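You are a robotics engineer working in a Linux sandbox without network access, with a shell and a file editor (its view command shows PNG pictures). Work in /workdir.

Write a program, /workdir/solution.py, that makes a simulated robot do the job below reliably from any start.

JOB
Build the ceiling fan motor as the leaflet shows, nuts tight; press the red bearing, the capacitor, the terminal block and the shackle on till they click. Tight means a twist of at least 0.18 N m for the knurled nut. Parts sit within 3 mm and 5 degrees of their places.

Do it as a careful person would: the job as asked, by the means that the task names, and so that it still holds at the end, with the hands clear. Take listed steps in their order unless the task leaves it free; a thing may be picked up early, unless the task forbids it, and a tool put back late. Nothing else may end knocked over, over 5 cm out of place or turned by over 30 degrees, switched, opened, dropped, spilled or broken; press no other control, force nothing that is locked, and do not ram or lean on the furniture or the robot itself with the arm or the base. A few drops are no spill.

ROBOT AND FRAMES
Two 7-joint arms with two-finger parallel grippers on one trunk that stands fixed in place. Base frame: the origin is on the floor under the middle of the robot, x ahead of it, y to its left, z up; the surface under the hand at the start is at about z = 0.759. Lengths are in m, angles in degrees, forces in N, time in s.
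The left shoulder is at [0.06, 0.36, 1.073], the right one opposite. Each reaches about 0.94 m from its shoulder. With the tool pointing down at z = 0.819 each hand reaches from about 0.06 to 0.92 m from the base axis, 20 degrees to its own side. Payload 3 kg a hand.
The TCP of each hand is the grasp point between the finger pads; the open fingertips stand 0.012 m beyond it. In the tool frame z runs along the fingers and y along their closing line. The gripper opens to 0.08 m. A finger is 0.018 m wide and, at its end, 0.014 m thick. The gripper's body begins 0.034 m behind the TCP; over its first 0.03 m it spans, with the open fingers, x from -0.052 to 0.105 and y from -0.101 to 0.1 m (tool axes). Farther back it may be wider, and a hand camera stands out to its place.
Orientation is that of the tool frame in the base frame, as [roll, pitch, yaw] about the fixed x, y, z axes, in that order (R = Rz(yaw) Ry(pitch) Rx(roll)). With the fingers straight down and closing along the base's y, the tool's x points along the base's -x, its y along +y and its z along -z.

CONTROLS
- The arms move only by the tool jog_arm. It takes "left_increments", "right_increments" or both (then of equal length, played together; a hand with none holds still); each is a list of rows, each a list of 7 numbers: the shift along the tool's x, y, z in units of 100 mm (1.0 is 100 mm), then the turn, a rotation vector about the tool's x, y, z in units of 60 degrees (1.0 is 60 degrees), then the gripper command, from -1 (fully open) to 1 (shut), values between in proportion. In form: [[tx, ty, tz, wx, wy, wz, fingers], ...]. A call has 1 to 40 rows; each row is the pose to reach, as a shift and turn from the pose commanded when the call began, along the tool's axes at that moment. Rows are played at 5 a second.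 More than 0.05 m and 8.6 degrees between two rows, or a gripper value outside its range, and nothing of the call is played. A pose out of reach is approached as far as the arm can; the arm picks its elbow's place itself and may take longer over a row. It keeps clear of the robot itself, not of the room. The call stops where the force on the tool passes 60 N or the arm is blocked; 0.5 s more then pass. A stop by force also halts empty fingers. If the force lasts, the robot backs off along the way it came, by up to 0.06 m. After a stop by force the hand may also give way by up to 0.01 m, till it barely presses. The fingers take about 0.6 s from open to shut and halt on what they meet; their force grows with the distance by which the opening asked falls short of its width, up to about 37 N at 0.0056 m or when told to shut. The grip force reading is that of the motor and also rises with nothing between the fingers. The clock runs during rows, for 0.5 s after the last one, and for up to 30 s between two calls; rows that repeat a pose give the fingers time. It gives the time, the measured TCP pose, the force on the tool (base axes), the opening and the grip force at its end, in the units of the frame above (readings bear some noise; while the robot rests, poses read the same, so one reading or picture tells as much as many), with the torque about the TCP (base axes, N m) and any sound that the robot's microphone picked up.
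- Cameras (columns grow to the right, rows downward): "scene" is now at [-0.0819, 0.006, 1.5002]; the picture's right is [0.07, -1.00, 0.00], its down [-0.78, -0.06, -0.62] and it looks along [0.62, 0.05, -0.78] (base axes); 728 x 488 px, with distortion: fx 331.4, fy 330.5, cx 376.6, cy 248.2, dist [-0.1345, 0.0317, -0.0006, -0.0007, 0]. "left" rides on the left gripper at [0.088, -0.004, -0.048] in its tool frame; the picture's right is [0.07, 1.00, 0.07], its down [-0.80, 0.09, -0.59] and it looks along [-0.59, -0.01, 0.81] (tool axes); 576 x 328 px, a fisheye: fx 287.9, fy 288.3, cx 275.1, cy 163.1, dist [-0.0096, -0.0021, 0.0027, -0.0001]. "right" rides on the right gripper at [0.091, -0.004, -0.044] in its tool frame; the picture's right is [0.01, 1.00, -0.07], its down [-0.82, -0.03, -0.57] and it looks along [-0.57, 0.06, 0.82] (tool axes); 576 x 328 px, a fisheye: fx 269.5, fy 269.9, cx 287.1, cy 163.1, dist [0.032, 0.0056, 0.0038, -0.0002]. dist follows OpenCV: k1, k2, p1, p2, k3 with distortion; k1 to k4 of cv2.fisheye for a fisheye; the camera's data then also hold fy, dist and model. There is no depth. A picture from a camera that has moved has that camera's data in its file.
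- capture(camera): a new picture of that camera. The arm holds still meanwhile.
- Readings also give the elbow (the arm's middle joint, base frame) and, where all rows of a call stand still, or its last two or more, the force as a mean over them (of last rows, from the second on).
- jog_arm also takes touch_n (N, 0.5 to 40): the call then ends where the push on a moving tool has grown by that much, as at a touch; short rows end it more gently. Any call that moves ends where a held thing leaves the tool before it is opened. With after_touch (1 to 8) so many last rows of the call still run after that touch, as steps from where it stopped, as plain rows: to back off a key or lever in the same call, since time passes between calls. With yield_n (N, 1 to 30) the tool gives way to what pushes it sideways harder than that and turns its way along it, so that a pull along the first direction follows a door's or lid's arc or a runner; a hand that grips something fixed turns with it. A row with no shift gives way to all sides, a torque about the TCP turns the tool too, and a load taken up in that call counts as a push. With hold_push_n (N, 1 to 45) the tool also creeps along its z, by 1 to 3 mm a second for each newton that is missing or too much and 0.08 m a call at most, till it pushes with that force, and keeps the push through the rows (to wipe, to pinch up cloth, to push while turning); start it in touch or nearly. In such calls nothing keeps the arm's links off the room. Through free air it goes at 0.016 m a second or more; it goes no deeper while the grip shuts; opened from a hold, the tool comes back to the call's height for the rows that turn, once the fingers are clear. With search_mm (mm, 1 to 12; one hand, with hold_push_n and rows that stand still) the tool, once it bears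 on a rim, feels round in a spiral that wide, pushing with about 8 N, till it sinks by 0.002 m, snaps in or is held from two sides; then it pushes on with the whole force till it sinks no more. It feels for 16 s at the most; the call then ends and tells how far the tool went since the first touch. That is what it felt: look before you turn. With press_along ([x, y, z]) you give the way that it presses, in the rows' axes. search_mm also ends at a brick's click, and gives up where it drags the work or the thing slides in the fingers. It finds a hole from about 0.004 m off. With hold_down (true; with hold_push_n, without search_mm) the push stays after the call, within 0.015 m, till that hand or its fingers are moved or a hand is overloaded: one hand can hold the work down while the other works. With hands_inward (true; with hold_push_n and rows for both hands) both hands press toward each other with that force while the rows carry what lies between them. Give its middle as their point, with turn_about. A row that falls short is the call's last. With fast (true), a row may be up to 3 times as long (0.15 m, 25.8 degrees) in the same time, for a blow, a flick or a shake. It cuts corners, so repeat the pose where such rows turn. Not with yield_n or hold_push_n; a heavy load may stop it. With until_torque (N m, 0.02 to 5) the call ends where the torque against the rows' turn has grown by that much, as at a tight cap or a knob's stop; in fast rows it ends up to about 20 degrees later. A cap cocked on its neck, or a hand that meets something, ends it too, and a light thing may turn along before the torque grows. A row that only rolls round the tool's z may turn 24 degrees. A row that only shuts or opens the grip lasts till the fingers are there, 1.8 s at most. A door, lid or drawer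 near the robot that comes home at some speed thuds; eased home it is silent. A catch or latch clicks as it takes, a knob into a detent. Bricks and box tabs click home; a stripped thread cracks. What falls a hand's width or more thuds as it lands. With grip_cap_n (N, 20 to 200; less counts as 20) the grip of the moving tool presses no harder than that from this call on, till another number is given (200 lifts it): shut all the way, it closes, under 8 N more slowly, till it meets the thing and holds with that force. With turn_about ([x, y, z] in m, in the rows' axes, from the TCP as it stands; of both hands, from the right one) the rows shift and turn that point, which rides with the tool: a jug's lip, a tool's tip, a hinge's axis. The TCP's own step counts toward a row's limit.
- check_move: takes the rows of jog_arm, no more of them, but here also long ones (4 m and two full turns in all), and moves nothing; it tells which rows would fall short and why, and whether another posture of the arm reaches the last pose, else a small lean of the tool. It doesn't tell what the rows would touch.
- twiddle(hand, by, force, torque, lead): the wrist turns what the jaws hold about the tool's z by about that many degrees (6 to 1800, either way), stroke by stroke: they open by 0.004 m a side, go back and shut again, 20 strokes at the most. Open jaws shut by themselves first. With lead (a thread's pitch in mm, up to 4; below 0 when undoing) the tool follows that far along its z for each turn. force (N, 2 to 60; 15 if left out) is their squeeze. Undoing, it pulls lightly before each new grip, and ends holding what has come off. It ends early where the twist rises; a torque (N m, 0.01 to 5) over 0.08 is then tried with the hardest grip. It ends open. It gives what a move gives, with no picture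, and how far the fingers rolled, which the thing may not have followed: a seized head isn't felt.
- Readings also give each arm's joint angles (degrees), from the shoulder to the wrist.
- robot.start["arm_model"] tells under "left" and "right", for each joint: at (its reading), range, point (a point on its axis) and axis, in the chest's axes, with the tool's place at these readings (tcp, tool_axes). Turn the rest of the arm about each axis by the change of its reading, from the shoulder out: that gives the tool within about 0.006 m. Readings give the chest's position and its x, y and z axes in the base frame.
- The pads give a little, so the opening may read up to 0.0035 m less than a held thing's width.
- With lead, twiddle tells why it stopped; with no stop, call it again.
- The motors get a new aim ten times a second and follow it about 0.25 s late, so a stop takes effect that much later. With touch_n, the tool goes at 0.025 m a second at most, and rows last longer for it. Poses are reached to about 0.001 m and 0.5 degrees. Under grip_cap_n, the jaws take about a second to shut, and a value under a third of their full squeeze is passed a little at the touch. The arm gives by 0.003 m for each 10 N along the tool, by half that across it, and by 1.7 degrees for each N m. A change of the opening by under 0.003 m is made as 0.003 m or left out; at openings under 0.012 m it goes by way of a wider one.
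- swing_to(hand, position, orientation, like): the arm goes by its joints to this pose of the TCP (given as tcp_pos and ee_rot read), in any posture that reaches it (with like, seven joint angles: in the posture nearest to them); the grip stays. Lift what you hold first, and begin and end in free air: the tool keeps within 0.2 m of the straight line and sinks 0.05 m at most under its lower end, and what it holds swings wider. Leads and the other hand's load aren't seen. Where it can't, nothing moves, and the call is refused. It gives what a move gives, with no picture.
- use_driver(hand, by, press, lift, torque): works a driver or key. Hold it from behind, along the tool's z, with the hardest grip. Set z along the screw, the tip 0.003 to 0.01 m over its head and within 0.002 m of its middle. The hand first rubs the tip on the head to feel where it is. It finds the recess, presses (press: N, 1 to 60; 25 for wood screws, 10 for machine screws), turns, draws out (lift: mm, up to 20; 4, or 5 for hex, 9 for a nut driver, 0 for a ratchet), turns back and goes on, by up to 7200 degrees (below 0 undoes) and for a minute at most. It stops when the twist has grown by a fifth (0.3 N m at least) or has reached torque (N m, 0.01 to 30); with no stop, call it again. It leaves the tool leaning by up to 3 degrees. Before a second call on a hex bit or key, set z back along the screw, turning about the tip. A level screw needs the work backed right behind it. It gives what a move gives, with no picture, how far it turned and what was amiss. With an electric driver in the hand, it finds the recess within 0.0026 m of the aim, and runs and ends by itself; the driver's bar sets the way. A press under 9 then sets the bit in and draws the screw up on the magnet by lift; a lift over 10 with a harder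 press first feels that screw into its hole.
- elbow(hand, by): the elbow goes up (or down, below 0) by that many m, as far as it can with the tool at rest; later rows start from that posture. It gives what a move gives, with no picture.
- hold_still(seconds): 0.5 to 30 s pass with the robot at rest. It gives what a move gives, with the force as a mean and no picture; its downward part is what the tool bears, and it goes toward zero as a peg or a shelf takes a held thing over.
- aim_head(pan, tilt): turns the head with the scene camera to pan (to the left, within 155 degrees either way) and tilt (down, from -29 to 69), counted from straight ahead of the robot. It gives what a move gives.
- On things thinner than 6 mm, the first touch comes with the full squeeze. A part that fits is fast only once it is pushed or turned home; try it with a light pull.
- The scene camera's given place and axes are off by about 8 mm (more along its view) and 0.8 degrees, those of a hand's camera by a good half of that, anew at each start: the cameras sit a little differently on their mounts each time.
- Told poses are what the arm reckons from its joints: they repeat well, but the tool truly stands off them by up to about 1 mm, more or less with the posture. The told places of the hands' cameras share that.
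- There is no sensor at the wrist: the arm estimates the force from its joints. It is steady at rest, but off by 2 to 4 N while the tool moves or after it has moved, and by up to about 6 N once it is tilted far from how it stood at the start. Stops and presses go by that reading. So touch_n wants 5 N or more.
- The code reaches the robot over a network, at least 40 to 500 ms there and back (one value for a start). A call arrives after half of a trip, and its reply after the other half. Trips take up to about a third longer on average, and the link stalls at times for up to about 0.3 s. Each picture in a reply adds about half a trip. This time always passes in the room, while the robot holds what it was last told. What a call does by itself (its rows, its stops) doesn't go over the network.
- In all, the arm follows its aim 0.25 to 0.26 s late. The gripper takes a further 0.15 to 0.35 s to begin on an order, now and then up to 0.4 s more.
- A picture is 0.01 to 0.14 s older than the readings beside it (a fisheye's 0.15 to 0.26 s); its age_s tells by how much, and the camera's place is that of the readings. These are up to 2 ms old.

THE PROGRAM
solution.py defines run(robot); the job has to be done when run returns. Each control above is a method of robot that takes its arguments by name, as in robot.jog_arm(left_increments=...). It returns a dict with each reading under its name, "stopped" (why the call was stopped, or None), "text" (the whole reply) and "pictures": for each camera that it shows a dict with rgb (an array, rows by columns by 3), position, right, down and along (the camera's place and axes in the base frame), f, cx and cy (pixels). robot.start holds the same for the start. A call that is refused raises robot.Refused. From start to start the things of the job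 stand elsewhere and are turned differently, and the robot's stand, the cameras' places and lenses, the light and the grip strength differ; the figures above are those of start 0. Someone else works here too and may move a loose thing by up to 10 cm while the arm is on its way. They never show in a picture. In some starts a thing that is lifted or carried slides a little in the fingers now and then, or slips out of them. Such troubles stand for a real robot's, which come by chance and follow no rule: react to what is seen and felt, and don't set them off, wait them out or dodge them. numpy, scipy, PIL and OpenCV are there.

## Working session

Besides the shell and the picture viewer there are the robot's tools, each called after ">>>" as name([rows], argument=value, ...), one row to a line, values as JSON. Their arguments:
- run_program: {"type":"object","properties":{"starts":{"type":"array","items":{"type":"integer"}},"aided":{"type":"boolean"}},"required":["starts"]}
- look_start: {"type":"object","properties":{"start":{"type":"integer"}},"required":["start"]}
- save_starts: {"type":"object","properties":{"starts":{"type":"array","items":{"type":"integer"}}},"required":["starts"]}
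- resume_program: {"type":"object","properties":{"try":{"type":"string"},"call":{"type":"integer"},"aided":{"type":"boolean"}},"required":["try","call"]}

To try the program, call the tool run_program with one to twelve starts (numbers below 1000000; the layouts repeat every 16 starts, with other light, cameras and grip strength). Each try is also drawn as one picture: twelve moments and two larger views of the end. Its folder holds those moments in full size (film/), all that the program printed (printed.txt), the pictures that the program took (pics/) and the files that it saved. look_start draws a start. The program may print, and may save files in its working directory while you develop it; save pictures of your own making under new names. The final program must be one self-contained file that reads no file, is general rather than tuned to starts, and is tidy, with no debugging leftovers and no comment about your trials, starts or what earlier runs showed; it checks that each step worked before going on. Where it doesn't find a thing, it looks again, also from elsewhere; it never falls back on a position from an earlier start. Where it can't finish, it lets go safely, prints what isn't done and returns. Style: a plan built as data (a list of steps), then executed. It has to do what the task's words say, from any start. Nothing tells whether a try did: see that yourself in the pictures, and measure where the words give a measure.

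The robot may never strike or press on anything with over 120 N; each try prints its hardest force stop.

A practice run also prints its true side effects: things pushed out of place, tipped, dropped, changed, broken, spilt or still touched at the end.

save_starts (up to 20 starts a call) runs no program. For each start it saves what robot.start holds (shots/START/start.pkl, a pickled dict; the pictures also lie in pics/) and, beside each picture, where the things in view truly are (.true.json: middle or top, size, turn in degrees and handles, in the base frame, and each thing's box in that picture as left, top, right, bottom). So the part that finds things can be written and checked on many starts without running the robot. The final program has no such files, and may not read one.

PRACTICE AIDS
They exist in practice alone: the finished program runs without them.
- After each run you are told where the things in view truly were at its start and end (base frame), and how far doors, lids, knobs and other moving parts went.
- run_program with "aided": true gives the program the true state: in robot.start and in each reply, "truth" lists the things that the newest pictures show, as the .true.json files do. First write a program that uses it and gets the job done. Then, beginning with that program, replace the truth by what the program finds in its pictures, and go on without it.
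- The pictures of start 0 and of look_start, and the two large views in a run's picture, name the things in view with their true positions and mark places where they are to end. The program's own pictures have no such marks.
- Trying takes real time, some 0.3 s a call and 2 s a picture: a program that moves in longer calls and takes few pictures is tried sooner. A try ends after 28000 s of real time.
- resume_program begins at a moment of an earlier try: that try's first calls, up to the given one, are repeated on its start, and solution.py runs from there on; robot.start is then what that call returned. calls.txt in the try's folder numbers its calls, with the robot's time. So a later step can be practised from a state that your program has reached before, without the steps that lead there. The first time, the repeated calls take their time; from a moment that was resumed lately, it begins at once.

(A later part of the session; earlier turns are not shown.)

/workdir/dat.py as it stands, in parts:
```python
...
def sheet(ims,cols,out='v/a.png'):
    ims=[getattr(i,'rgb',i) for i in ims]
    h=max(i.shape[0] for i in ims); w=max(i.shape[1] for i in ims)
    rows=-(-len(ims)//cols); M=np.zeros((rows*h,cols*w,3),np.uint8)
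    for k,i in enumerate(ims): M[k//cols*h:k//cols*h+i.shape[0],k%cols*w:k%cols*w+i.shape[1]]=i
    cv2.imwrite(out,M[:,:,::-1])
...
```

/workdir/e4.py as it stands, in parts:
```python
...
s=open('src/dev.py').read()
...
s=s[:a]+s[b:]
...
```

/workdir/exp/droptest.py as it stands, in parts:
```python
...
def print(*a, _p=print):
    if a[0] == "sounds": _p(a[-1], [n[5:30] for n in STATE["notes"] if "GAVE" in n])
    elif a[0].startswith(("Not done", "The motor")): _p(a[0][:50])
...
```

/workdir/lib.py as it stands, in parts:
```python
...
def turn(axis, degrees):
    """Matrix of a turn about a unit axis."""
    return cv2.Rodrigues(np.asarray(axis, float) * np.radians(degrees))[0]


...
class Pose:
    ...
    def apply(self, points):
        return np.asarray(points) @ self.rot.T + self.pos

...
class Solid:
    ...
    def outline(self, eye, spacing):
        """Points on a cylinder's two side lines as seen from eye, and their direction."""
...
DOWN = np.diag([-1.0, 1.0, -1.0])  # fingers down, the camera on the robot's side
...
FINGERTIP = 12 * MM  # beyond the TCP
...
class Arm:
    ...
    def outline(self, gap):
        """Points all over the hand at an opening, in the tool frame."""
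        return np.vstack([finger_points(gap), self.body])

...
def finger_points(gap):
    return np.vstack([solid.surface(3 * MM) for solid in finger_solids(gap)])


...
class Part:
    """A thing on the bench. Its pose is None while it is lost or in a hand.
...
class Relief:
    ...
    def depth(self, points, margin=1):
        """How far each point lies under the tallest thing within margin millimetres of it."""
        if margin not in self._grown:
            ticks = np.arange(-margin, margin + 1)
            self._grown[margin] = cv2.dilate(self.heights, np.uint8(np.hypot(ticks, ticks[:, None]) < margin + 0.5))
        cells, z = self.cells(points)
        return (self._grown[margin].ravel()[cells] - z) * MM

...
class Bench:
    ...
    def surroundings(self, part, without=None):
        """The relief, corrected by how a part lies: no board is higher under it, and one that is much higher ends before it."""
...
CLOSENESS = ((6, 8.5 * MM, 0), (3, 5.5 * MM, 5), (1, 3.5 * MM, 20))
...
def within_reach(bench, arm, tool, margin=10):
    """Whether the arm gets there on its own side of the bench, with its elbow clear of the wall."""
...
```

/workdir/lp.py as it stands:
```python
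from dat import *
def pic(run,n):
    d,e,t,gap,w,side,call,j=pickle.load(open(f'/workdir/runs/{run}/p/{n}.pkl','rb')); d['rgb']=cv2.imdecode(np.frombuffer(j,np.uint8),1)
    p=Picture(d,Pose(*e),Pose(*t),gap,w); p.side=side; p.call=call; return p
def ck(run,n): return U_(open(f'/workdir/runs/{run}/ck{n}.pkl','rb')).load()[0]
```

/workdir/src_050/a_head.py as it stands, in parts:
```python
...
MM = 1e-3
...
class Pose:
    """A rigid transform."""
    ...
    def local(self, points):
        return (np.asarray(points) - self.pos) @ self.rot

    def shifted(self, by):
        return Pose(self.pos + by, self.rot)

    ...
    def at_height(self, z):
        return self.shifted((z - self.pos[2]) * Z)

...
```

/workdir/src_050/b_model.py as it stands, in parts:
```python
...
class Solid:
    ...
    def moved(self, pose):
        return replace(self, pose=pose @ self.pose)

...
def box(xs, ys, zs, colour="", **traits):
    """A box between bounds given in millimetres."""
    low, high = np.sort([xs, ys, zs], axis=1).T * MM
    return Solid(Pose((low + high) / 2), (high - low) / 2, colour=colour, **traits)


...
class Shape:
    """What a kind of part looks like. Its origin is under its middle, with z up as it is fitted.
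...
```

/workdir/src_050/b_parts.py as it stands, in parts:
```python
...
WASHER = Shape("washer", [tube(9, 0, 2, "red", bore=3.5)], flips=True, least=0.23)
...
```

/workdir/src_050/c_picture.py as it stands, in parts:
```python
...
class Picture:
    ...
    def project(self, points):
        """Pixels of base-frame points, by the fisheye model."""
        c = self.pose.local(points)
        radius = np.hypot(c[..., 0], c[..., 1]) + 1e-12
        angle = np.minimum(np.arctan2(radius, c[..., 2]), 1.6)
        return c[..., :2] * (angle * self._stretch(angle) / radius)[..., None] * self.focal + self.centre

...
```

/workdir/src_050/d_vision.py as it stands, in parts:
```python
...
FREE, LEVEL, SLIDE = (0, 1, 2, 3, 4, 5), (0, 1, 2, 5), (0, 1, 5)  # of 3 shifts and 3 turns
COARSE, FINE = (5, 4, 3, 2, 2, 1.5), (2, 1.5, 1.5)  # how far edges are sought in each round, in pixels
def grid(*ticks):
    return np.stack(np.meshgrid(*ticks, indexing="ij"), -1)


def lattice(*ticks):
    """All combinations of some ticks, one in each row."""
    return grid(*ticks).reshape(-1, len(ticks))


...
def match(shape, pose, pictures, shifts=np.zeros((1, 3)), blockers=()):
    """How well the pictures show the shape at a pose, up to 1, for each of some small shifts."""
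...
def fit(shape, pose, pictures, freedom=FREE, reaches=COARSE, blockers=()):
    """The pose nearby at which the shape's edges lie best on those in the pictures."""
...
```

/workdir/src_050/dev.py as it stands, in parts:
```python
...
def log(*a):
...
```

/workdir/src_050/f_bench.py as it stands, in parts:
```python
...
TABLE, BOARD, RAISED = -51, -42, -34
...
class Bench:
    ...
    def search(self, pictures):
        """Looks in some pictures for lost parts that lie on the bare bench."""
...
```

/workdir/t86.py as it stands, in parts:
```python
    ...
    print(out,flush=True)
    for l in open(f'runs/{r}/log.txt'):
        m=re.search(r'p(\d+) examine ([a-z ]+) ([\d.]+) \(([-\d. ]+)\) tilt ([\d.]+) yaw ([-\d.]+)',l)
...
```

View /workdir/v/a.png

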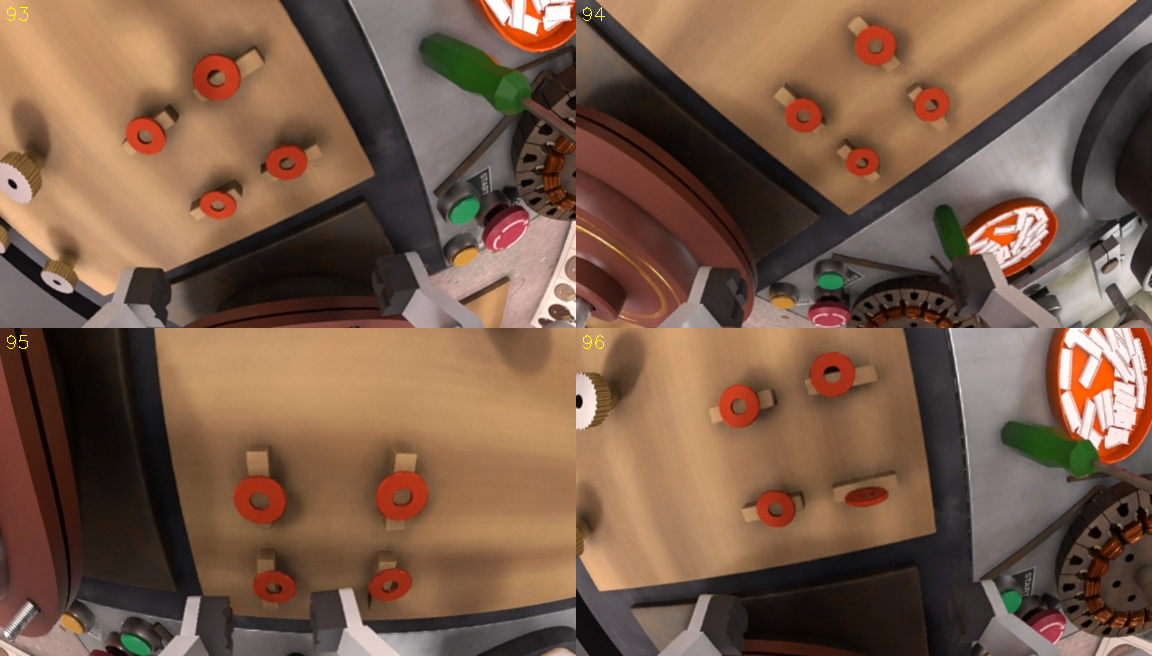

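```bash
cd /workdir; cat dat.py | head -30; cat src/c_picture.py | sed -n 1,110p
```

```text
import pickle,numpy as np,cv2
from lib import *
def load(s):
    d=pickle.load(open(f'data/s{s}.pkl','rb')); P=[]
    for p in d['pics']:
        q=Picture(p['data'],Pose(*d['err'][p['side']]),Pose(*p['tool']),p['gap'],np.ones(3)); q.tag=p['tag']; q.side=p['side']; P.append(q)
    for side in ('left','right'):
        B=Pose(*pickle.load(open('data/B.pkl','rb'))[s]); w=find_white([p for p in P if p.side==side and np.linalg.norm(p.pose.pos-B.pos)<0.32 and p.sees(B.apply(30*MM*spokes(8)-20*MM*Z)).all()],B)
        for p in P:
            if p.side==side: p.white=np.float32(w)
    return P,Pose(*pickle.load(open('data/B.pkl','rb'))[s]),list(d['truth'].values())
class V:
    def __init__(s,p,pt,half,n,gain=1):
        o=p.pose.pos; a=np.array(pt)-o; d=np.linalg.norm(a); a/=d
        r=unit(np.cross(a,Z)) if a[2]>-0.97 else unit(np.cross(a,X)); dn=np.cross(a,r); s.f=n/2*d/half; s.c=n/2-.5; s.pose=Pose(o,np.c_[r,dn,a])
        u,v=np.meshgrid(np.arange(n),np.arange(n))
        uv=p.project(o+a+((u-s.c)/s.f)[...,None]*r+((v-s.c)/s.f)[...,None]*dn).astype(np.float32)
        s.rgb=cv2.remap(p.rgb,uv[...,0],uv[...,1],cv2.INTER_CUBIC)
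        if gain!=1: s.rgb=np.uint8(255*(s.rgb/255.)**(1/gain))
    def px(s,P):
        c=s.pose.local(P).reshape(-1,3); return c[:,:2]/c[:,2:]*s.f+s.c
    def draw(s,P,col=(0,255,0)):
        for u in s.px(P):
            i,j=np.int32(np.round(u))
            if 0<=i<s.rgb.shape[1] and 0<=j<s.rgb.shape[0]: s.rgb[j,i]=col
        return s
    def text(s,t):
        for k,l in enumerate(t.split('\n')): cv2.putText(s.rgb,l,(2,11+12*k),0,0.38,(255,255,0),1)
        return s
def sheet(ims,cols,out='v/a.png'):
# ------------------------------------------------------------------------- pictures

# Hue and its half-width, then the rise and fall of saturation and of relative brightness.
ANY = (-2, -1, 98, 99)
COLOURS = {
    "red": (0, 26, (0.25, 0.4, 2, 3), ANY),
    "brown": (8, 28, (0.2, 0.35, 2, 3), ANY),
    "copper": (25, 24, (0.55, 0.7, 2, 3), ANY),
    "yellow": (45, 32, (0.48, 0.62, 2, 3), ANY),
    "brass": (35, 60, (0.12, 0.25, 2, 3), ANY),
    "green": (135, 80, (0.15, 0.3, 2, 3), ANY),
    "blue": (222, 50, (0.15, 0.3, 2, 3), ANY),
    "white": (0, 999, (-2, -1, 0.16, 0.3), (0.7, 1.1, 98, 99)),
    "grey": (0, 999, (-2, -1, 0.12, 0.25), (0.45, 0.85, 98, 99)),
    "black": (0, 999, (-2, -1, 0.35, 0.6), (-2, -1, 0.5, 0.8)),
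}


def packed(shares):
    """An image of values from 0 to 1, in a byte each."""
    return np.uint8(np.clip(shares, 0, 1) * 255 + 0.5)


def sample(image, pixels):
    """The values of a plain or packed image at pixels of any array shape; zero outside it."""
    flat = np.asarray(pixels, np.float32).reshape(-1, 2)
    padded = np.resize(flat, (len(flat) // 256 + 1, 256, 2))
    values = cv2.remap(image, padded, None, cv2.INTER_LINEAR).reshape(-1, *image.shape[2:])
    values = values[:len(flat)].reshape(*np.shape(pixels)[:-1], *image.shape[2:])
    return values / np.float32(255) if image.dtype == np.uint8 else values


class Picture:
    """A hand camera's picture, with the camera's and the tool's pose."""

    def __init__(self, data, mount_error, tool, gap, white):
        self.rgb = np.ascontiguousarray(data["rgb"], dtype=np.uint8)
        axes = np.column_stack([data["right"], data["down"], data["along"]])
        self.told = Pose(data["position"], Rotation.from_matrix(axes).as_matrix())
        self.pose = self.told @ mount_error
        self.focal = np.array([data["f"], data.get("fy", data["f"])])
        self.centre = np.array([data["cx"], data["cy"]])
        self.dist = np.asarray(data["dist"], float)
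        self.tool, self.white = tool, white
        self._likeness = {}
        self.fingers = [s.moved(tool) for s in finger_solids(gap)]

    def in_frame(self, frame):
        """The same picture, with another frame in place of the base frame."""
        twin, back = copy.copy(self), frame.inverse()
        twin.pose, twin.fingers = back @ self.pose, [finger.moved(back) for finger in self.fingers]
        return twin

    def _stretch(self, angle):
        a, k = angle * angle, self.dist
        return 1 + a * (k[0] + a * (k[1] + a * (k[2] + a * k[3])))

    def project(self, points):
        """Pixels of base-frame points, by the fisheye model."""
        c = self.pose.local(points)
        radius = np.hypot(c[..., 0], c[..., 1]) + 1e-12
        angle = np.minimum(np.arctan2(radius, c[..., 2]), 1.6)
        return c[..., :2] * (angle * self._stretch(angle) / radius)[..., None] * self.focal + self.centre

    def bearings(self, pixels):
        """Unit directions of pixels, in the camera's axes."""
        flat = (np.asarray(pixels, float) - self.centre) / self.focal
        radius = angle = np.linalg.norm(flat, axis=-1, keepdims=True) + 1e-12
        for _ in range(10):
            angle = radius / self._stretch(np.minimum(angle, 1.4))
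        return np.concatenate([flat / radius * np.sin(angle), np.cos(angle)], -1)

    def shows(self, pixels):
        """Which pixels lie inside the picture."""
        return sample(self.inside, pixels) > 0.99

    def overlooks(self, points):
        """Which points are near enough, and seen steeply enough, to make out a small thing there."""
        rays = self.pose.pos - points
        lengths = np.linalg.norm(rays, axis=-1)
        return (lengths < 0.45) & (rays[..., 2] > 0.5 * lengths)

    def sees(self, points, blockers=()):
        """Which points lie inside the picture, hidden neither by a finger nor by a blocker."""
        seen = self.shows(self.project(points))
        for solid in self.fingers:
            seen &= ~solid.hides(points, self.pose.pos, 1 * MM)
        for solid in blockers:
            seen &= ~solid.hides(points, self.pose.pos, -0.8 * MM)
        return seen

    def edge_pixels(self, points, tangents):
        """Pixels of edge points, and the edges' unit normals in the picture."""
        pixels = self.project(points)
        along = unit(self.project(points + 0.1 * MM * tangents) - pixels)
        return pixels, along[..., ::-1] * (1, -1)

    @cached_property
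    def inside(self):
        rows, columns = np.indices(self.rgb.shape[:2])
        off_axis = np.hypot(columns - self.centre[0], rows - self.centre[1]) / self.focal[0]
        return packed(np.pad(off_axis[3:-3, 3:-3] < 1.05, 3))

    @cached_property
    def slopes(self):
        """Products of the colour gradients (xx, yy, xy), in units of the picture's grain."""
        smooth = cv2.GaussianBlur(np.log(self.rgb.astype(np.float32) + 25), (0, 0), 0.7)
        gx, gy = cv2.Scharr(smooth, -1, 1, 0, scale=1 / 32), cv2.Scharr(smooth, -1, 0, 1, scale=1 / 32)
        slopes = np.dstack([(gx * gx).sum(2), (gy * gy).sum(2), (gx * gy).sum(2)])
        return slopes / np.float32(5 * np.median(slopes[::3, ::3, 0] + slopes[::3, ::3, 1]) + 1e-3)
```

```bash
cd /workdir; cat src/b_model.py | sed -n 95,229p; cat src/d_vision.py
```

```text
def roller(radius, low, high, z, colour="", **traits):
    """A cylinder along x, given in millimetres."""
    solid = tube(radius, low, high, colour, **traits)
    solid.pose = Pose(z * MM * Z, turn(Y, 90)) @ solid.pose
    return solid


def disc(radius, z, colour="", **traits):
    """A round mark on a level face, given in millimetres."""
    return tube(radius, z, z, colour, paint=True, **traits)


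def box(xs, ys, zs, colour="", **traits):
    """A box between bounds given in millimetres."""
    low, high = np.sort([xs, ys, zs], axis=1).T * MM
    return Solid(Pose((low + high) / 2), (high - low) / 2, colour=colour, **traits)


def thinned(points, most):
    """At most that many of the points, evenly drawn."""
    return points[np.unique((np.arange(most) * 0.618034 % 1 * len(points)).astype(int))] if len(points) > most else points


@dataclass(eq=False)
class Shape:
    """What a kind of part looks like. Its origin is under its middle, with z up as it is fitted.

    period: the turn about z after which it looks the same (0 if it is round).
    flips: whether it is the same upside down.
    sides: its other directions that may point up while it lies on the bench.
    least: the lowest match with the pictures that counts as seeing it.
    shiny: whether it shows its colours only where it mirrors what is above it.
    """
    name: str
    solids: list
    period: float = 0.0
    flips: bool = False
    sides: tuple = ()
    least: float = 0.28
    shiny: bool = False

    @cached_property
    def body(self):
        return [s for s in self.solids if not s.paint]

    @cached_property
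    def skin(self):
        return np.vstack([s.surface(max(4 * MM, s.half[0] / 10)) for s in self.body])

    @cached_property
    def fine_skin(self):
        return np.vstack([s.surface(1.5 * MM) for s in self.body])

    @cached_property
    def height(self):
        return self.skin[:, 2].max()

    @cached_property
    def radius(self):
        return np.linalg.norm(self.skin[:, :2], axis=1).max()

    @cached_property
    def middle(self):
        return self.height / 2 * Z

    @cached_property
    def landmark(self):
        """The middle of its main colour."""
        return next(iter(self.patches.values()))[:, 2].mean() * Z

    @cached_property
    def spins(self):
        """Turns about z that leave it looking the same."""
        return [Pose(rot=turn(Z, yaw)) for yaw in np.arange(0, 360, self.period or 10)]

    def rests(self, step):
        """The orientations in which it may lie on a level face, turned in steps of so many degrees."""
        spans = {up: self.period if abs(up[2]) == 1 else 180 if self.flips else 360 for up in map(tuple, (Z, *self.sides))}
        return [turn(Z, yaw) @ turn_onto(np.array(up), Z) for up, span in spans.items() for yaw in np.arange(0, span or 1, step)]

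    @cached_property
    def spacing(self):
        return np.clip(self.radius / 14, 1.5 * MM, 4 * MM)

    @cached_property
    def sharp_edges(self):
        """Edge points and directions, without those that lie flush in a face or inside the body."""
        kept = []
        for solid in self.solids:
            if solid.sharp:
                points, tangents = solid.edges(self.spacing)
                across = unit(np.cross(tangents, [0.36, 0.48, 0.8]))
                probes = points + 0.2 * MM * np.tensordot(spokes(16)[:, :2], [across, np.cross(tangents, across)], 1)
                filled = np.any([s.distance(probes) < 0 for s in self.body], axis=0).mean(0)
                kept.append(np.c_[points, tangents][filled < (0.6 if solid.paint else 0.4)])
        return np.vstack(kept)

    @cached_property
    def patches(self):
        """Surface points by colour."""
        patches = {}
        for k, solid in enumerate(self.solids):
            if solid.colour:
                points = solid.surface(1.5 * self.spacing, inset=1.6 * MM)
                for other in self.body:
                    points = points[other.distance(points) > -0.1 * MM]
                for other in self.solids[k + 1:]:
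                    points = points[other.distance(points) > 1 * MM]
                patches[solid.colour] = np.vstack([patches.get(solid.colour, np.empty((0, 3))), points])
        return {colour: thinned(points, 200 if self.shiny else 90) for colour, points in patches.items()}

    def lying(self, rot, spot):
        """The pose with that orientation in which it rests on a level face, its landmark over spot."""
        return Pose(spot - np.array([*(rot @ self.landmark)[:2], (self.skin @ rot[2]).min()]), rot)

    def mirrored(self, points, eye):
        """The directions in which the lines of sight from eye leave some points of its surface."""
        distances = np.min([s.distance(points[:, None] + 0.1 * MM * np.eye(4, 3)) for s in self.body], axis=0)
        normals, sights = unit(distances[:, :3] - distances[:, 3:]), unit(points - eye)
        return sights - 2 * normals * (sights * normals).sum(1, keepdims=True)

    def seen_from(self, eye, pose):
        """The edges and the coloured points that it shows to an eye at that pose, in its own frame."""
        eye = pose.local(eye)
        outlines = [np.hstack(s.outline(eye, self.spacing)) for s in self.body if s.round and s.sharp]
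        patches = [p[self.mirrored(p, eye) @ pose.rot[2] > 0.15] if self.shiny else p for p in self.patches.values()]
        groups = [np.vstack([self.sharp_edges, *outlines]), *patches]
        points = np.vstack([g[:, :3] for g in groups])
        hidden = np.any([s.hides(points, eye) for s in self.body], axis=0)
        hidden = np.split(hidden, np.cumsum([len(g) for g in groups])[:-1])
        edges, *patches = (g[~h] for g, h in zip(groups, hidden))
        return edges, {c: p for c, p in zip(self.patches, patches) if len(p)}


# ------------------------------------------------------------------------- finding parts

FREE, LEVEL, SLIDE = (0, 1, 2, 3, 4, 5), (0, 1, 2, 5), (0, 1, 5)  # of 3 shifts and 3 turns
COARSE, FINE = (5, 4, 3, 2, 2, 1.5), (2, 1.5, 1.5)  # how far edges are sought in each round, in pixels


def grid(*ticks):
    return np.stack(np.meshgrid(*ticks, indexing="ij"), -1)


def lattice(*ticks):
    """All combinations of some ticks, one in each row."""
    return grid(*ticks).reshape(-1, len(ticks))


def edge_match(picture, pixels, normals):
    """How clearly the picture has an edge with that normal at each pixel, up to 1."""
    grain = sample(picture.grain, pixels)
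    nx, ny = normals[..., 0], normals[..., 1]
    return grain[..., 0] * (nx * nx - ny * ny) + grain[..., 1] * 2 * nx * ny


def match(shape, pose, pictures, shifts=np.zeros((1, 3)), blockers=()):
    """How well the pictures show the shape at a pose, up to 1, for each of some small shifts."""
    total, weight = np.zeros(len(shifts)), 0.0
    middle = pose.apply(shape.middle)
    for picture in pictures:
        edges, patches = shape.seen_from(picture.pose.pos, pose)
        groups = [thinned(edges, max(140, len(edges) // 3)), *(thinned(p, 24) for p in patches.values())]
        seen = picture.sees(pose.apply(np.vstack([g[:, :3] for g in groups])), blockers)
        seen = np.split(seen, np.cumsum([len(g) for g in groups])[:-1])
        share = seen[0].mean()
        if share < 0.2:
            continue
        edges, *points = (g[s] for g, s in zip(groups, seen))
        slide = (picture.project(middle + shifts) - picture.project(middle))[:, None]
        pixels, normals = picture.edge_pixels(pose.apply(edges[:, :3]), edges[:, 3:] @ pose.rot.T)
        outline = edge_match(picture, pixels + slide, normals).mean(1)
        tints = [picture.likeness(colour, picture.project(pose.apply(p)) + slide).mean(1)
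                 for colour, p in zip(patches, points) if len(p)]
        if shape.shiny and tints:  # glare or shade may wipe out one of its colours
            tints = [np.maximum(tint, 0.65 * np.max(tints, axis=0)) for tint in tints]
        total += share * np.maximum(outline, 0) * (0.2 + 0.8 * np.mean(np.sqrt(tints), axis=0) ** 2 if tints else 0.5)
        weight += share
    return total / max(weight, 0.4 + 0.25 * len(pictures))


def ranked_matches(shape, poses, pictures, shifts, blockers=()):
    """Each pose at its best shift, with its score before it; the best first."""
    scores = [match(shape, pose, pictures, shifts, blockers) for pose in poses]
    finds = [(s.max(), pose.shifted(shifts[s.argmax()])) for s, pose in zip(scores, poses)]
    return sorted(finds, key=lambda find: -find[0])


def best_match(shape, poses, pictures, shifts=np.zeros((1, 3)), blockers=()):
    return ranked_matches(shape, poses, pictures, shifts, blockers)[0]


def find_edges(picture, pixels, normals, reach):
    """How far along each normal the nearest clear edge lies, in pixels, and how much it counts."""
    steps = np.arange(-np.ceil(2 * reach) - 1, np.ceil(2 * reach) + 2) / 2
    slopes = sample(picture.slopes, pixels[:, None] + normals[:, None] * steps[:, None])
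    nx, ny = normals[:, :1], normals[:, 1:]
    power = np.maximum(slopes[..., 0] * nx * nx + slopes[..., 1] * ny * ny + 2 * slopes[..., 2] * nx * ny, 0)
    clarity = (power / (slopes[..., 0] + slopes[..., 1] + 1))[:, 1:-1] ** 2
    before, here, after = (np.sqrt(power[:, k:len(steps) - 2 + k]) for k in range(3))
    peaks = (here >= before) & (here > after)
    best = np.arange(len(pixels)), np.argmax(peaks * clarity * here ** 0.3 * np.exp(-(steps[1:-1] / reach) ** 2), 1)
    between = (before - after)[best] / np.minimum((before - 2 * here + after)[best], -1e-6) / 4
    return steps[1:-1][best[1]] + np.clip(between, -0.25, 0.25), (peaks * clarity)[best]


def fit(shape, pose, pictures, freedom=FREE, reaches=COARSE, blockers=()):
    """The pose nearby at which the shape's edges lie best on those in the pictures."""
    freedom = list(freedom)
    for reach in reaches:
        middle, rows, misses, weights = pose.apply(shape.middle), [], [], []
        for picture in pictures:
            edges = shape.seen_from(picture.pose.pos, pose)[0]
            edges = edges[picture.sees(pose.apply(edges[:, :3]), blockers)]
            if len(edges) < 8:
                continue
            points = pose.apply(edges[:, :3])
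            pixels, normals = picture.edge_pixels(points, edges[:, 3:] @ pose.rot.T)
            miss, weight = find_edges(picture, pixels, normals, reach)
            moved = picture.project(points[:, None] + MM * np.eye(3)) - pixels[:, None]
            pull = (moved * normals[:, None]).sum(2)
            rows.append(np.c_[pull, np.cross(points - middle, pull) / shape.radius])
            misses.append(miss)
            weights.append(weight)
        if not rows:
            break
        rows, misses, weights = np.vstack(rows)[:, freedom], np.concatenate(misses), np.concatenate(weights)
        step = np.zeros(6)
        for _ in range(4):
            weighted = rows.T * weights / (1 + ((misses - rows @ step[freedom]) / (0.35 * reach)) ** 2)
            step[freedom] = np.linalg.solve(weighted @ rows + 0.3 * np.eye(len(freedom)), weighted @ misses)
        rot = cv2.Rodrigues(step[3:] * MM / shape.radius)[0] @ pose.rot
        pose = Pose(middle + step[:3] * MM - rot @ shape.middle, rot)
    return pose
```

```bash
cd /workdir; cat > t88.py <<'E'
# plan views of washers on their sticks (hover pictures)
from lp import *
import re,glob
ims=[]
for r in sorted(glob.glob('runs/050_*')):
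    r=r[5:]; fr=ck(r,1).bench.frame; n=0; cur=None
    for l in open(f'runs/{r}/log.txt'):
        m=re.search(r'examine washer \S+ \((\S+) (\S+) (\S+)\) tilt 0.00',l)
        if m: cur=np.array([float(x) for x in m.groups()])*MM
        m=re.search(r' p(\d+) hover',l)
        if m and cur is not None and n<3 and fr.local(cur)[2]>-37*MM:
            p=pic(r,int(m[1])); t=np.arange(-22,22,0.2)*MM
            P=cur-1*MM*Z+grid(-t,-t[30:-30],[0])[:,:,0]@fr.rot.T
            uv=p.project(P).astype(np.float32); im=cv2.remap(p.rgb,uv[...,0],uv[...,1],cv2.INTER_CUBIC)
            for y in(-3,3): im[::6,80+5*y]=(0,255,0)
            for x in(-15,15): im[110+5*x,::6]=(0,255,0)
            cv2.putText(im,r[-2:],(2,12),0,.4,(255,255,0),1); ims.append(im); n+=1
        if m: cur=None
sheet(ims[:32],8)
E
python t88.py
```

```text
(no output)
```

View /workdir/v/a.png

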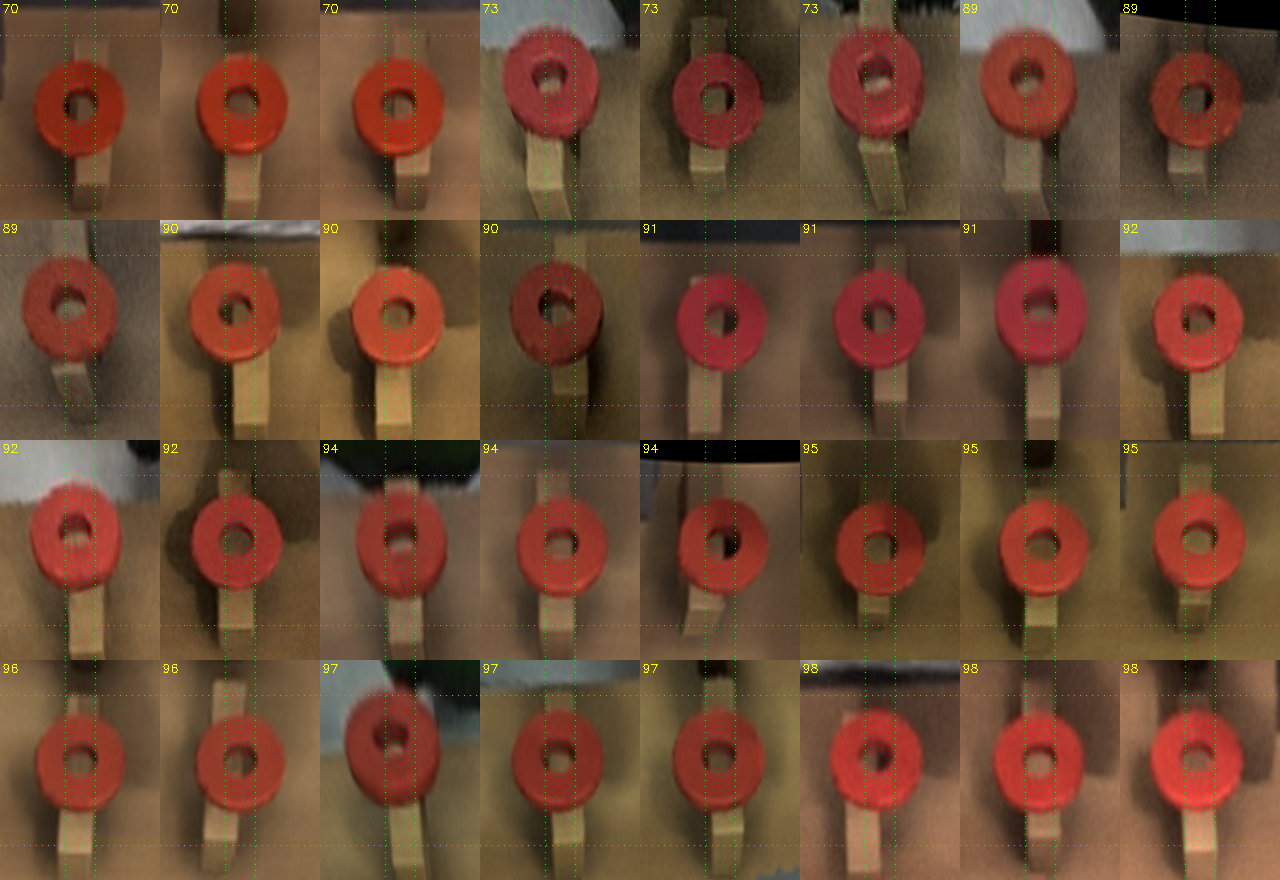

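```bash
cd /workdir; ls runs | cut -c1-3 | uniq | tr '\n' ' '; ls runs/045_start57 runs/048_start69 | head -8 | tr '\n' ' '; cat > t89.py <<'E'
# stick detection in examine pictures
from lp import *
import re,glob,time
ST=Shape("stick",[box((-15,15),(-3.4,3.4),(-8,0))],period=180)
ims=[]
for r in sorted(glob.glob('runs/050_*')):
    r=r[5:]; fr=ck(r,1).bench.frame; n=0
    for l in open(f'runs/{r}/log.txt'):
        m=re.search(r' p(\d+) examine washer (\S+) \((\S+) (\S+) (\S+)\) tilt 0.00',l)
        if not m or float(m[2])<0.3: continue
        cur=np.array([float(x) for x in m.groups()[2:]])*MM
        on=fr.local(cur)[2]>-37*MM
        if on: n+=1
        if on and n>3: continue
        P=[pic(r,int(m[1])-k) for k in(1,0)]
        w=Pose(cur-1*MM*Z,fr.rot); bl=[s.moved(w) for s in WASHER.body]
        g=w if on else w.at_height(fr.pos[2]+RAISED*MM)
        t=np.arange(-30,31)*MM; sh=lattice(t,t,[0])@fr.rot.T
        t0=time.time(); s=match(ST,g,P,sh,bl); k=s.argmax(); far=s[np.abs((sh-sh[k])@fr.rot[:,1])>4*MM].max()
        f=fit(ST,g.shifted(sh[k]),P,LEVEL,FINE,bl)
        print(r[-2:],m[1],on,'%.2f %.2f fit %.2f'%(s.max(),far,match(ST,f,P,blockers=bl)[0]),(g.local(f.pos)/MM).round(1),round(f.yaw-fr.yaw,1),(fr.local(cur)/MM).round()[:2])
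E
python t89.py
```

```text
002 003 004 005 006 007 008 009 010 011 012 013 014 015 016 017 018 019 021 022 023 024 025 026 027 028 029 030 031 032 033 034 035 036 037 038 039 040 041 042 043 045 046 047 048 049 050 runs/045_start57: calls.txt ck1.pkl ck10.pkl ck2.pkl ck3.pkl ck4.pkl ck5.pkl 70 94 True 0.11 0.09 fit 0.10 [ 0.1 -2.1  1.4] 0.1 [ 80. 153.]
70 113 True 0.17 0.10 fit 0.18 [-1.8 -0.6 -0.5] -0.8 [ 40. 154.]
70 126 False 0.03 0.03 fit 0.04 [ 7.6 -5.   0.2] 1.5 [  63. -183.]
70 135 True 0.12 0.08 fit 0.14 [ 2.9 -2.7  0. ] -0.3 [ 79. 204.]
70 144 False 0.04 0.04 fit 0.04 [ 7.8  3.3 -1.2] 5.8 [ 61. 281.]
73 96 True 0.15 0.05 fit 0.19 [-1.6  2.3  0.3] -0.6 [102. 192.]
73 103 True 0.16 0.08 fit 0.18 [2.9 2.3 0.3] -0.2 [ 51. 193.]
73 110 True 0.13 0.11 fit 0.20 [5.9 0.4 0.6] -0.2 [ 94. 146.]
89 102 True 0.18 0.10 fit 0.20 [-1.8  2.5  0.7] -0.5 [102. 192.]
89 109 True 0.13 0.06 fit 0.14 [2.6 2.3 1.2] -0.4 [ 52. 193.]
89 116 True 0.15 0.09 fit 0.20 [5.8 1.6 1.1] -0.3 [ 94. 145.]
90 87 True 0.12 0.07 fit 0.11 [-4.3 -3.3  0.1] -0.4 [ 90. 200.]
90 94 True 0.13 0.11 fit 0.16 [-4.3 -0.1  0. ] 0.4 [ 44. 197.]
90 101 True 0.13 0.11 fit 0.15 [ 1.9 -2.8  0.4] -0.6 [ 84. 153.]
91 92 True 0.17 0.10 fit 0.18 [-1.2  2.7  0.4] -1.2 [ 77. 161.]
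91 99 True 0.17 0.09 fit 0.18 [ 1.3 -2.6 -0.3] -1.3 [ 71. 212.]
91 106 True 0.14 0.05 fit 0.19 [-2.2 -0.7  0.4] -0.4 [ 28. 211.]
92 87 True 0.18 0.09 fit 0.11 [-25.5  -1.9   0.7] 0.1 [ 96. 221.]
92 94 True 0.10 0.07 fit 0.16 [-4.1 -1.6  0.5] -0.0 [ 95. 173.]
92 101 True 0.14 0.09 fit 0.14 [-0.8  0.5  1.3] 0.3 [ 44. 218.]
93 98 False 0.04 0.03 fit 0.03 [-5.4  4.6  1.5] 1.1 [ 61. 280.]
93 105 False 0.23 0.14 fit 0.25 [  7.4 -12.    0.2] -3.6 [ 96. 145.]
93 107 False 0.25 0.15 fit 0.28 [  7.3 -12.3  -0.9] -3.5 [ 96. 145.]
93 109 False 0.23 0.14 fit 0.25 [  7.3 -11.9  -0.1] -3.4 [ 96. 145.]
93 111 False 0.26 0.15 fit 0.29 [  7.6 -12.4  -1.3] -3.3 [ 96. 145.]
93 113 False 0.23 0.14 fit 0.26 [  7.3 -11.9   0.2] -3.4 [ 96. 145.]
93 115 False 0.22 0.14 fit 0.25 [  7.4 -11.8   0.6] -3.6 [ 97. 145.]
93 117 False 0.22 0.14 fit 0.25 [  7.7 -12.3  -1.4] -3.3 [ 96. 145.]
93 119 False 0.25 0.15 fit 0.29 [  7.4 -12.4  -1.3] -3.5 [ 96. 145.]
94 89 True 0.14 0.09 fit 0.17 [ 0.1 -0.3 -1.7] 1.6 [102. 149.]
94 96 True 0.17 0.11 fit 0.18 [0.8 1.1 0.3] 1.5 [ 99. 196.]
94 103 True 0.14 0.10 fit 0.19 [ 6.3  2.7 -0.1] 1.7 [ 48. 145.]
95 87 True 0.10 0.08 fit 0.09 [1.1 1.1 0.5] -0.7 [ 74. 218.]
95 94 True 0.10 0.06 fit 0.10 [-1.1 -0.3 -0.3] -0.2 [ 34. 220.]
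95 101 True 0.14 0.06 fit 0.14 [ 1.9 -0.   0.1] -0.0 [ 72. 174.]
96 99 True 0.11 0.05 fit 0.17 [-0.5 -0.1  0. ] -3.7 [ 26. 208.]
96 106 True 0.10 0.10 fit 0.18 [2.6 2.4 0.3] -3.7 [ 21. 159.]
96 111 False 0.18 0.12 fit 0.15 [-26.6  -8.8   0.2] 2.4 [115. 132.]
96 113 False 0.18 0.11 fit 0.15 [-26.8  -8.6   1.6] 1.5 [115. 132.]
96 115 False 0.18 0.11 fit 0.15 [-26.9  -8.7   2.7] 0.2 [115. 133.]
96 117 False 0.18 0.11 fit 0.15 [-27.1  -8.6   3. ] -0.0 [115. 133.]
96 119 False 0.17 0.11 fit 0.15 [-26.9  -8.3   4.4] -1.1 [115. 132.]
96 121 False 0.18 0.11 fit 0.14 [-26.7  -8.8   0.8] 2.4 [115. 132.]
96 123 False 0.18 0.11 fit 0.15 [-26.8  -9.   -0.2] 2.4 [115. 132.]
97 83 True 0.10 0.10 fit 0.18 [-3.8 -1.5 -1.1] 2.2 [ 91. 177.]
97 90 True 0.14 0.12 fit 0.20 [ 1.3 -1.5  0.1] 3.5 [ 84. 220.]
97 97 True 0.12 0.07 fit 0.16 [ 3.3 -1.5 -0.7] 2.0 [ 39. 174.]
98 85 True 0.13 0.09 fit 0.10 [-25.2   2.8   0.9] -0.5 [ 87. 180.]
98 92 True 0.16 0.11 fit 0.19 [ 2.8 -0.5  0.1] 2.0 [ 78. 229.]
98 99 True 0.12 0.08 fit 0.13 [-0.1 -0.5 -1.3] 1.2 [ 33. 227.]
```

```bash
cd /workdir; cat > t90.py <<'E'
# which washer pinches are feasible near the housing
from lp import *
import lib,time
shop=ck('050_start70',7); b=shop.bench; arm=shop.arms[1]
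b.parts=[p for p in b.parts if p.seat]
fr=b.frame
def best(x,y,half,off,rolls,belows,pitches,sweep=0,aside=4.5):
    w=Part(WASHER,fr@Pose(np.array([x,y,RAISED])*MM))
    st=Part(Shape("s",[box((-19,19),(off-half,off+half),(-8,-.5))]),w.pose)
    b.parts=[p for p in b.parts if p.seat]+[w,st]
    cr,cl=b.surroundings(w),b.surroundings(w,without=w)
    for below in belows:
      for margin,slack,_ in CLOSENESS[1:]:
        for roll in rolls:
          for pitch in pitches:
            rot=turn(X,roll)@turn(Y,pitch)@DOWN
            tips=-(below*MM+WASHER.radius*abs(rot[2,1]))*Z
            t0=Pose(tips+rot@(aside*MM*np.sign(pitch),0,-FINGERTIP),rot)
            for yaw in (0,10,-10,15,-15,20,-20,25,-25,30,-30,35,-35,40,-40):
                tool=w.pose@Pose((0,off*sweep*MM,0),turn(Z,yaw))@t0
                if cl.depth(tool.apply(finger_points(18*MM))).max()<0 and cr.depth(tool.apply(arm.outline(18*MM+2*slack)),margin).max()<0 and within_reach(b,arm,tool,2):
                    return '%3.1f m%d r%2d p%3d y%3d'%(below,margin,roll,pitch,yaw)
    return '%20s'%'-'
P=(0,8,-8,15,-15,30,-30)
for x,y in((21,159),(40,154),(48,145),(60,145),(80,153),(84,153),(77,161),(70,145),(80,145),(94,146),(102,149),(30,145)):
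    print(x,y,'|',' | '.join(best(x,y,h,o,(0,4,-4),(4.5,3,2.2,1.5,.8),P,s) for h,o,s in((6,0,0),(3.4,0,0),(3.4,2.7,0),(3.4,-2.7,0))))
E
python t90.py
```

```text
21 159 |                    - | 4.5 m3 r 0 p 30 y 30 | 1.5 m3 r 0 p 30 y 30 |                    -
40 154 |                    - | 2.2 m3 r-4 p 30 y 30 | 0.8 m3 r 0 p 30 y 35 |                    -
48 145 |                    - | 2.2 m3 r 0 p 15 y 30 |                    - |                    -
60 145 |                    - | 3.0 m3 r 0 p 15 y 25 | 0.8 m3 r 0 p 15 y 25 | 1.5 m1 r-4 p 15 y 15
80 153 | 1.5 m1 r 0 p  8 y 10 | 4.5 m3 r 0 p  0 y 20 | 1.5 m1 r 0 p  8 y 10 | 4.5 m1 r 0 p  8 y 10
84 153 | 0.8 m3 r 0 p -8 y 15 | 4.5 m3 r 0 p  0 y 20 | 0.8 m3 r 0 p -8 y 15 | 2.2 m1 r-4 p  8 y 15
77 161 | 0.8 m3 r 0 p  8 y 15 | 4.5 m3 r 0 p  0 y 20 | 0.8 m3 r 0 p  8 y 15 | 4.5 m1 r-4 p  8 y 10
70 145 |                    - | 4.5 m1 r-4 p  0 y 20 | 0.8 m3 r 0 p  8 y 20 | 1.5 m3 r-4 p  8 y 15
80 145 | 1.5 m1 r 0 p  8 y 10 | 4.5 m3 r-4 p  0 y 15 | 1.5 m1 r 0 p  8 y 10 | 3.0 m1 r 0 p  8 y 10
94 146 | 0.8 m3 r 0 p -8 y 10 | 3.0 m1 r 0 p -8 y 15 | 2.2 m1 r 0 p -8 y 15 | 0.8 m3 r 0 p -8 y 10
102 149 |                    - |                    - |                    - |                    -
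30 145 |                    - | 4.5 m3 r 0 p 30 y 30 | 1.5 m3 r 0 p 30 y 30 |                    -
```

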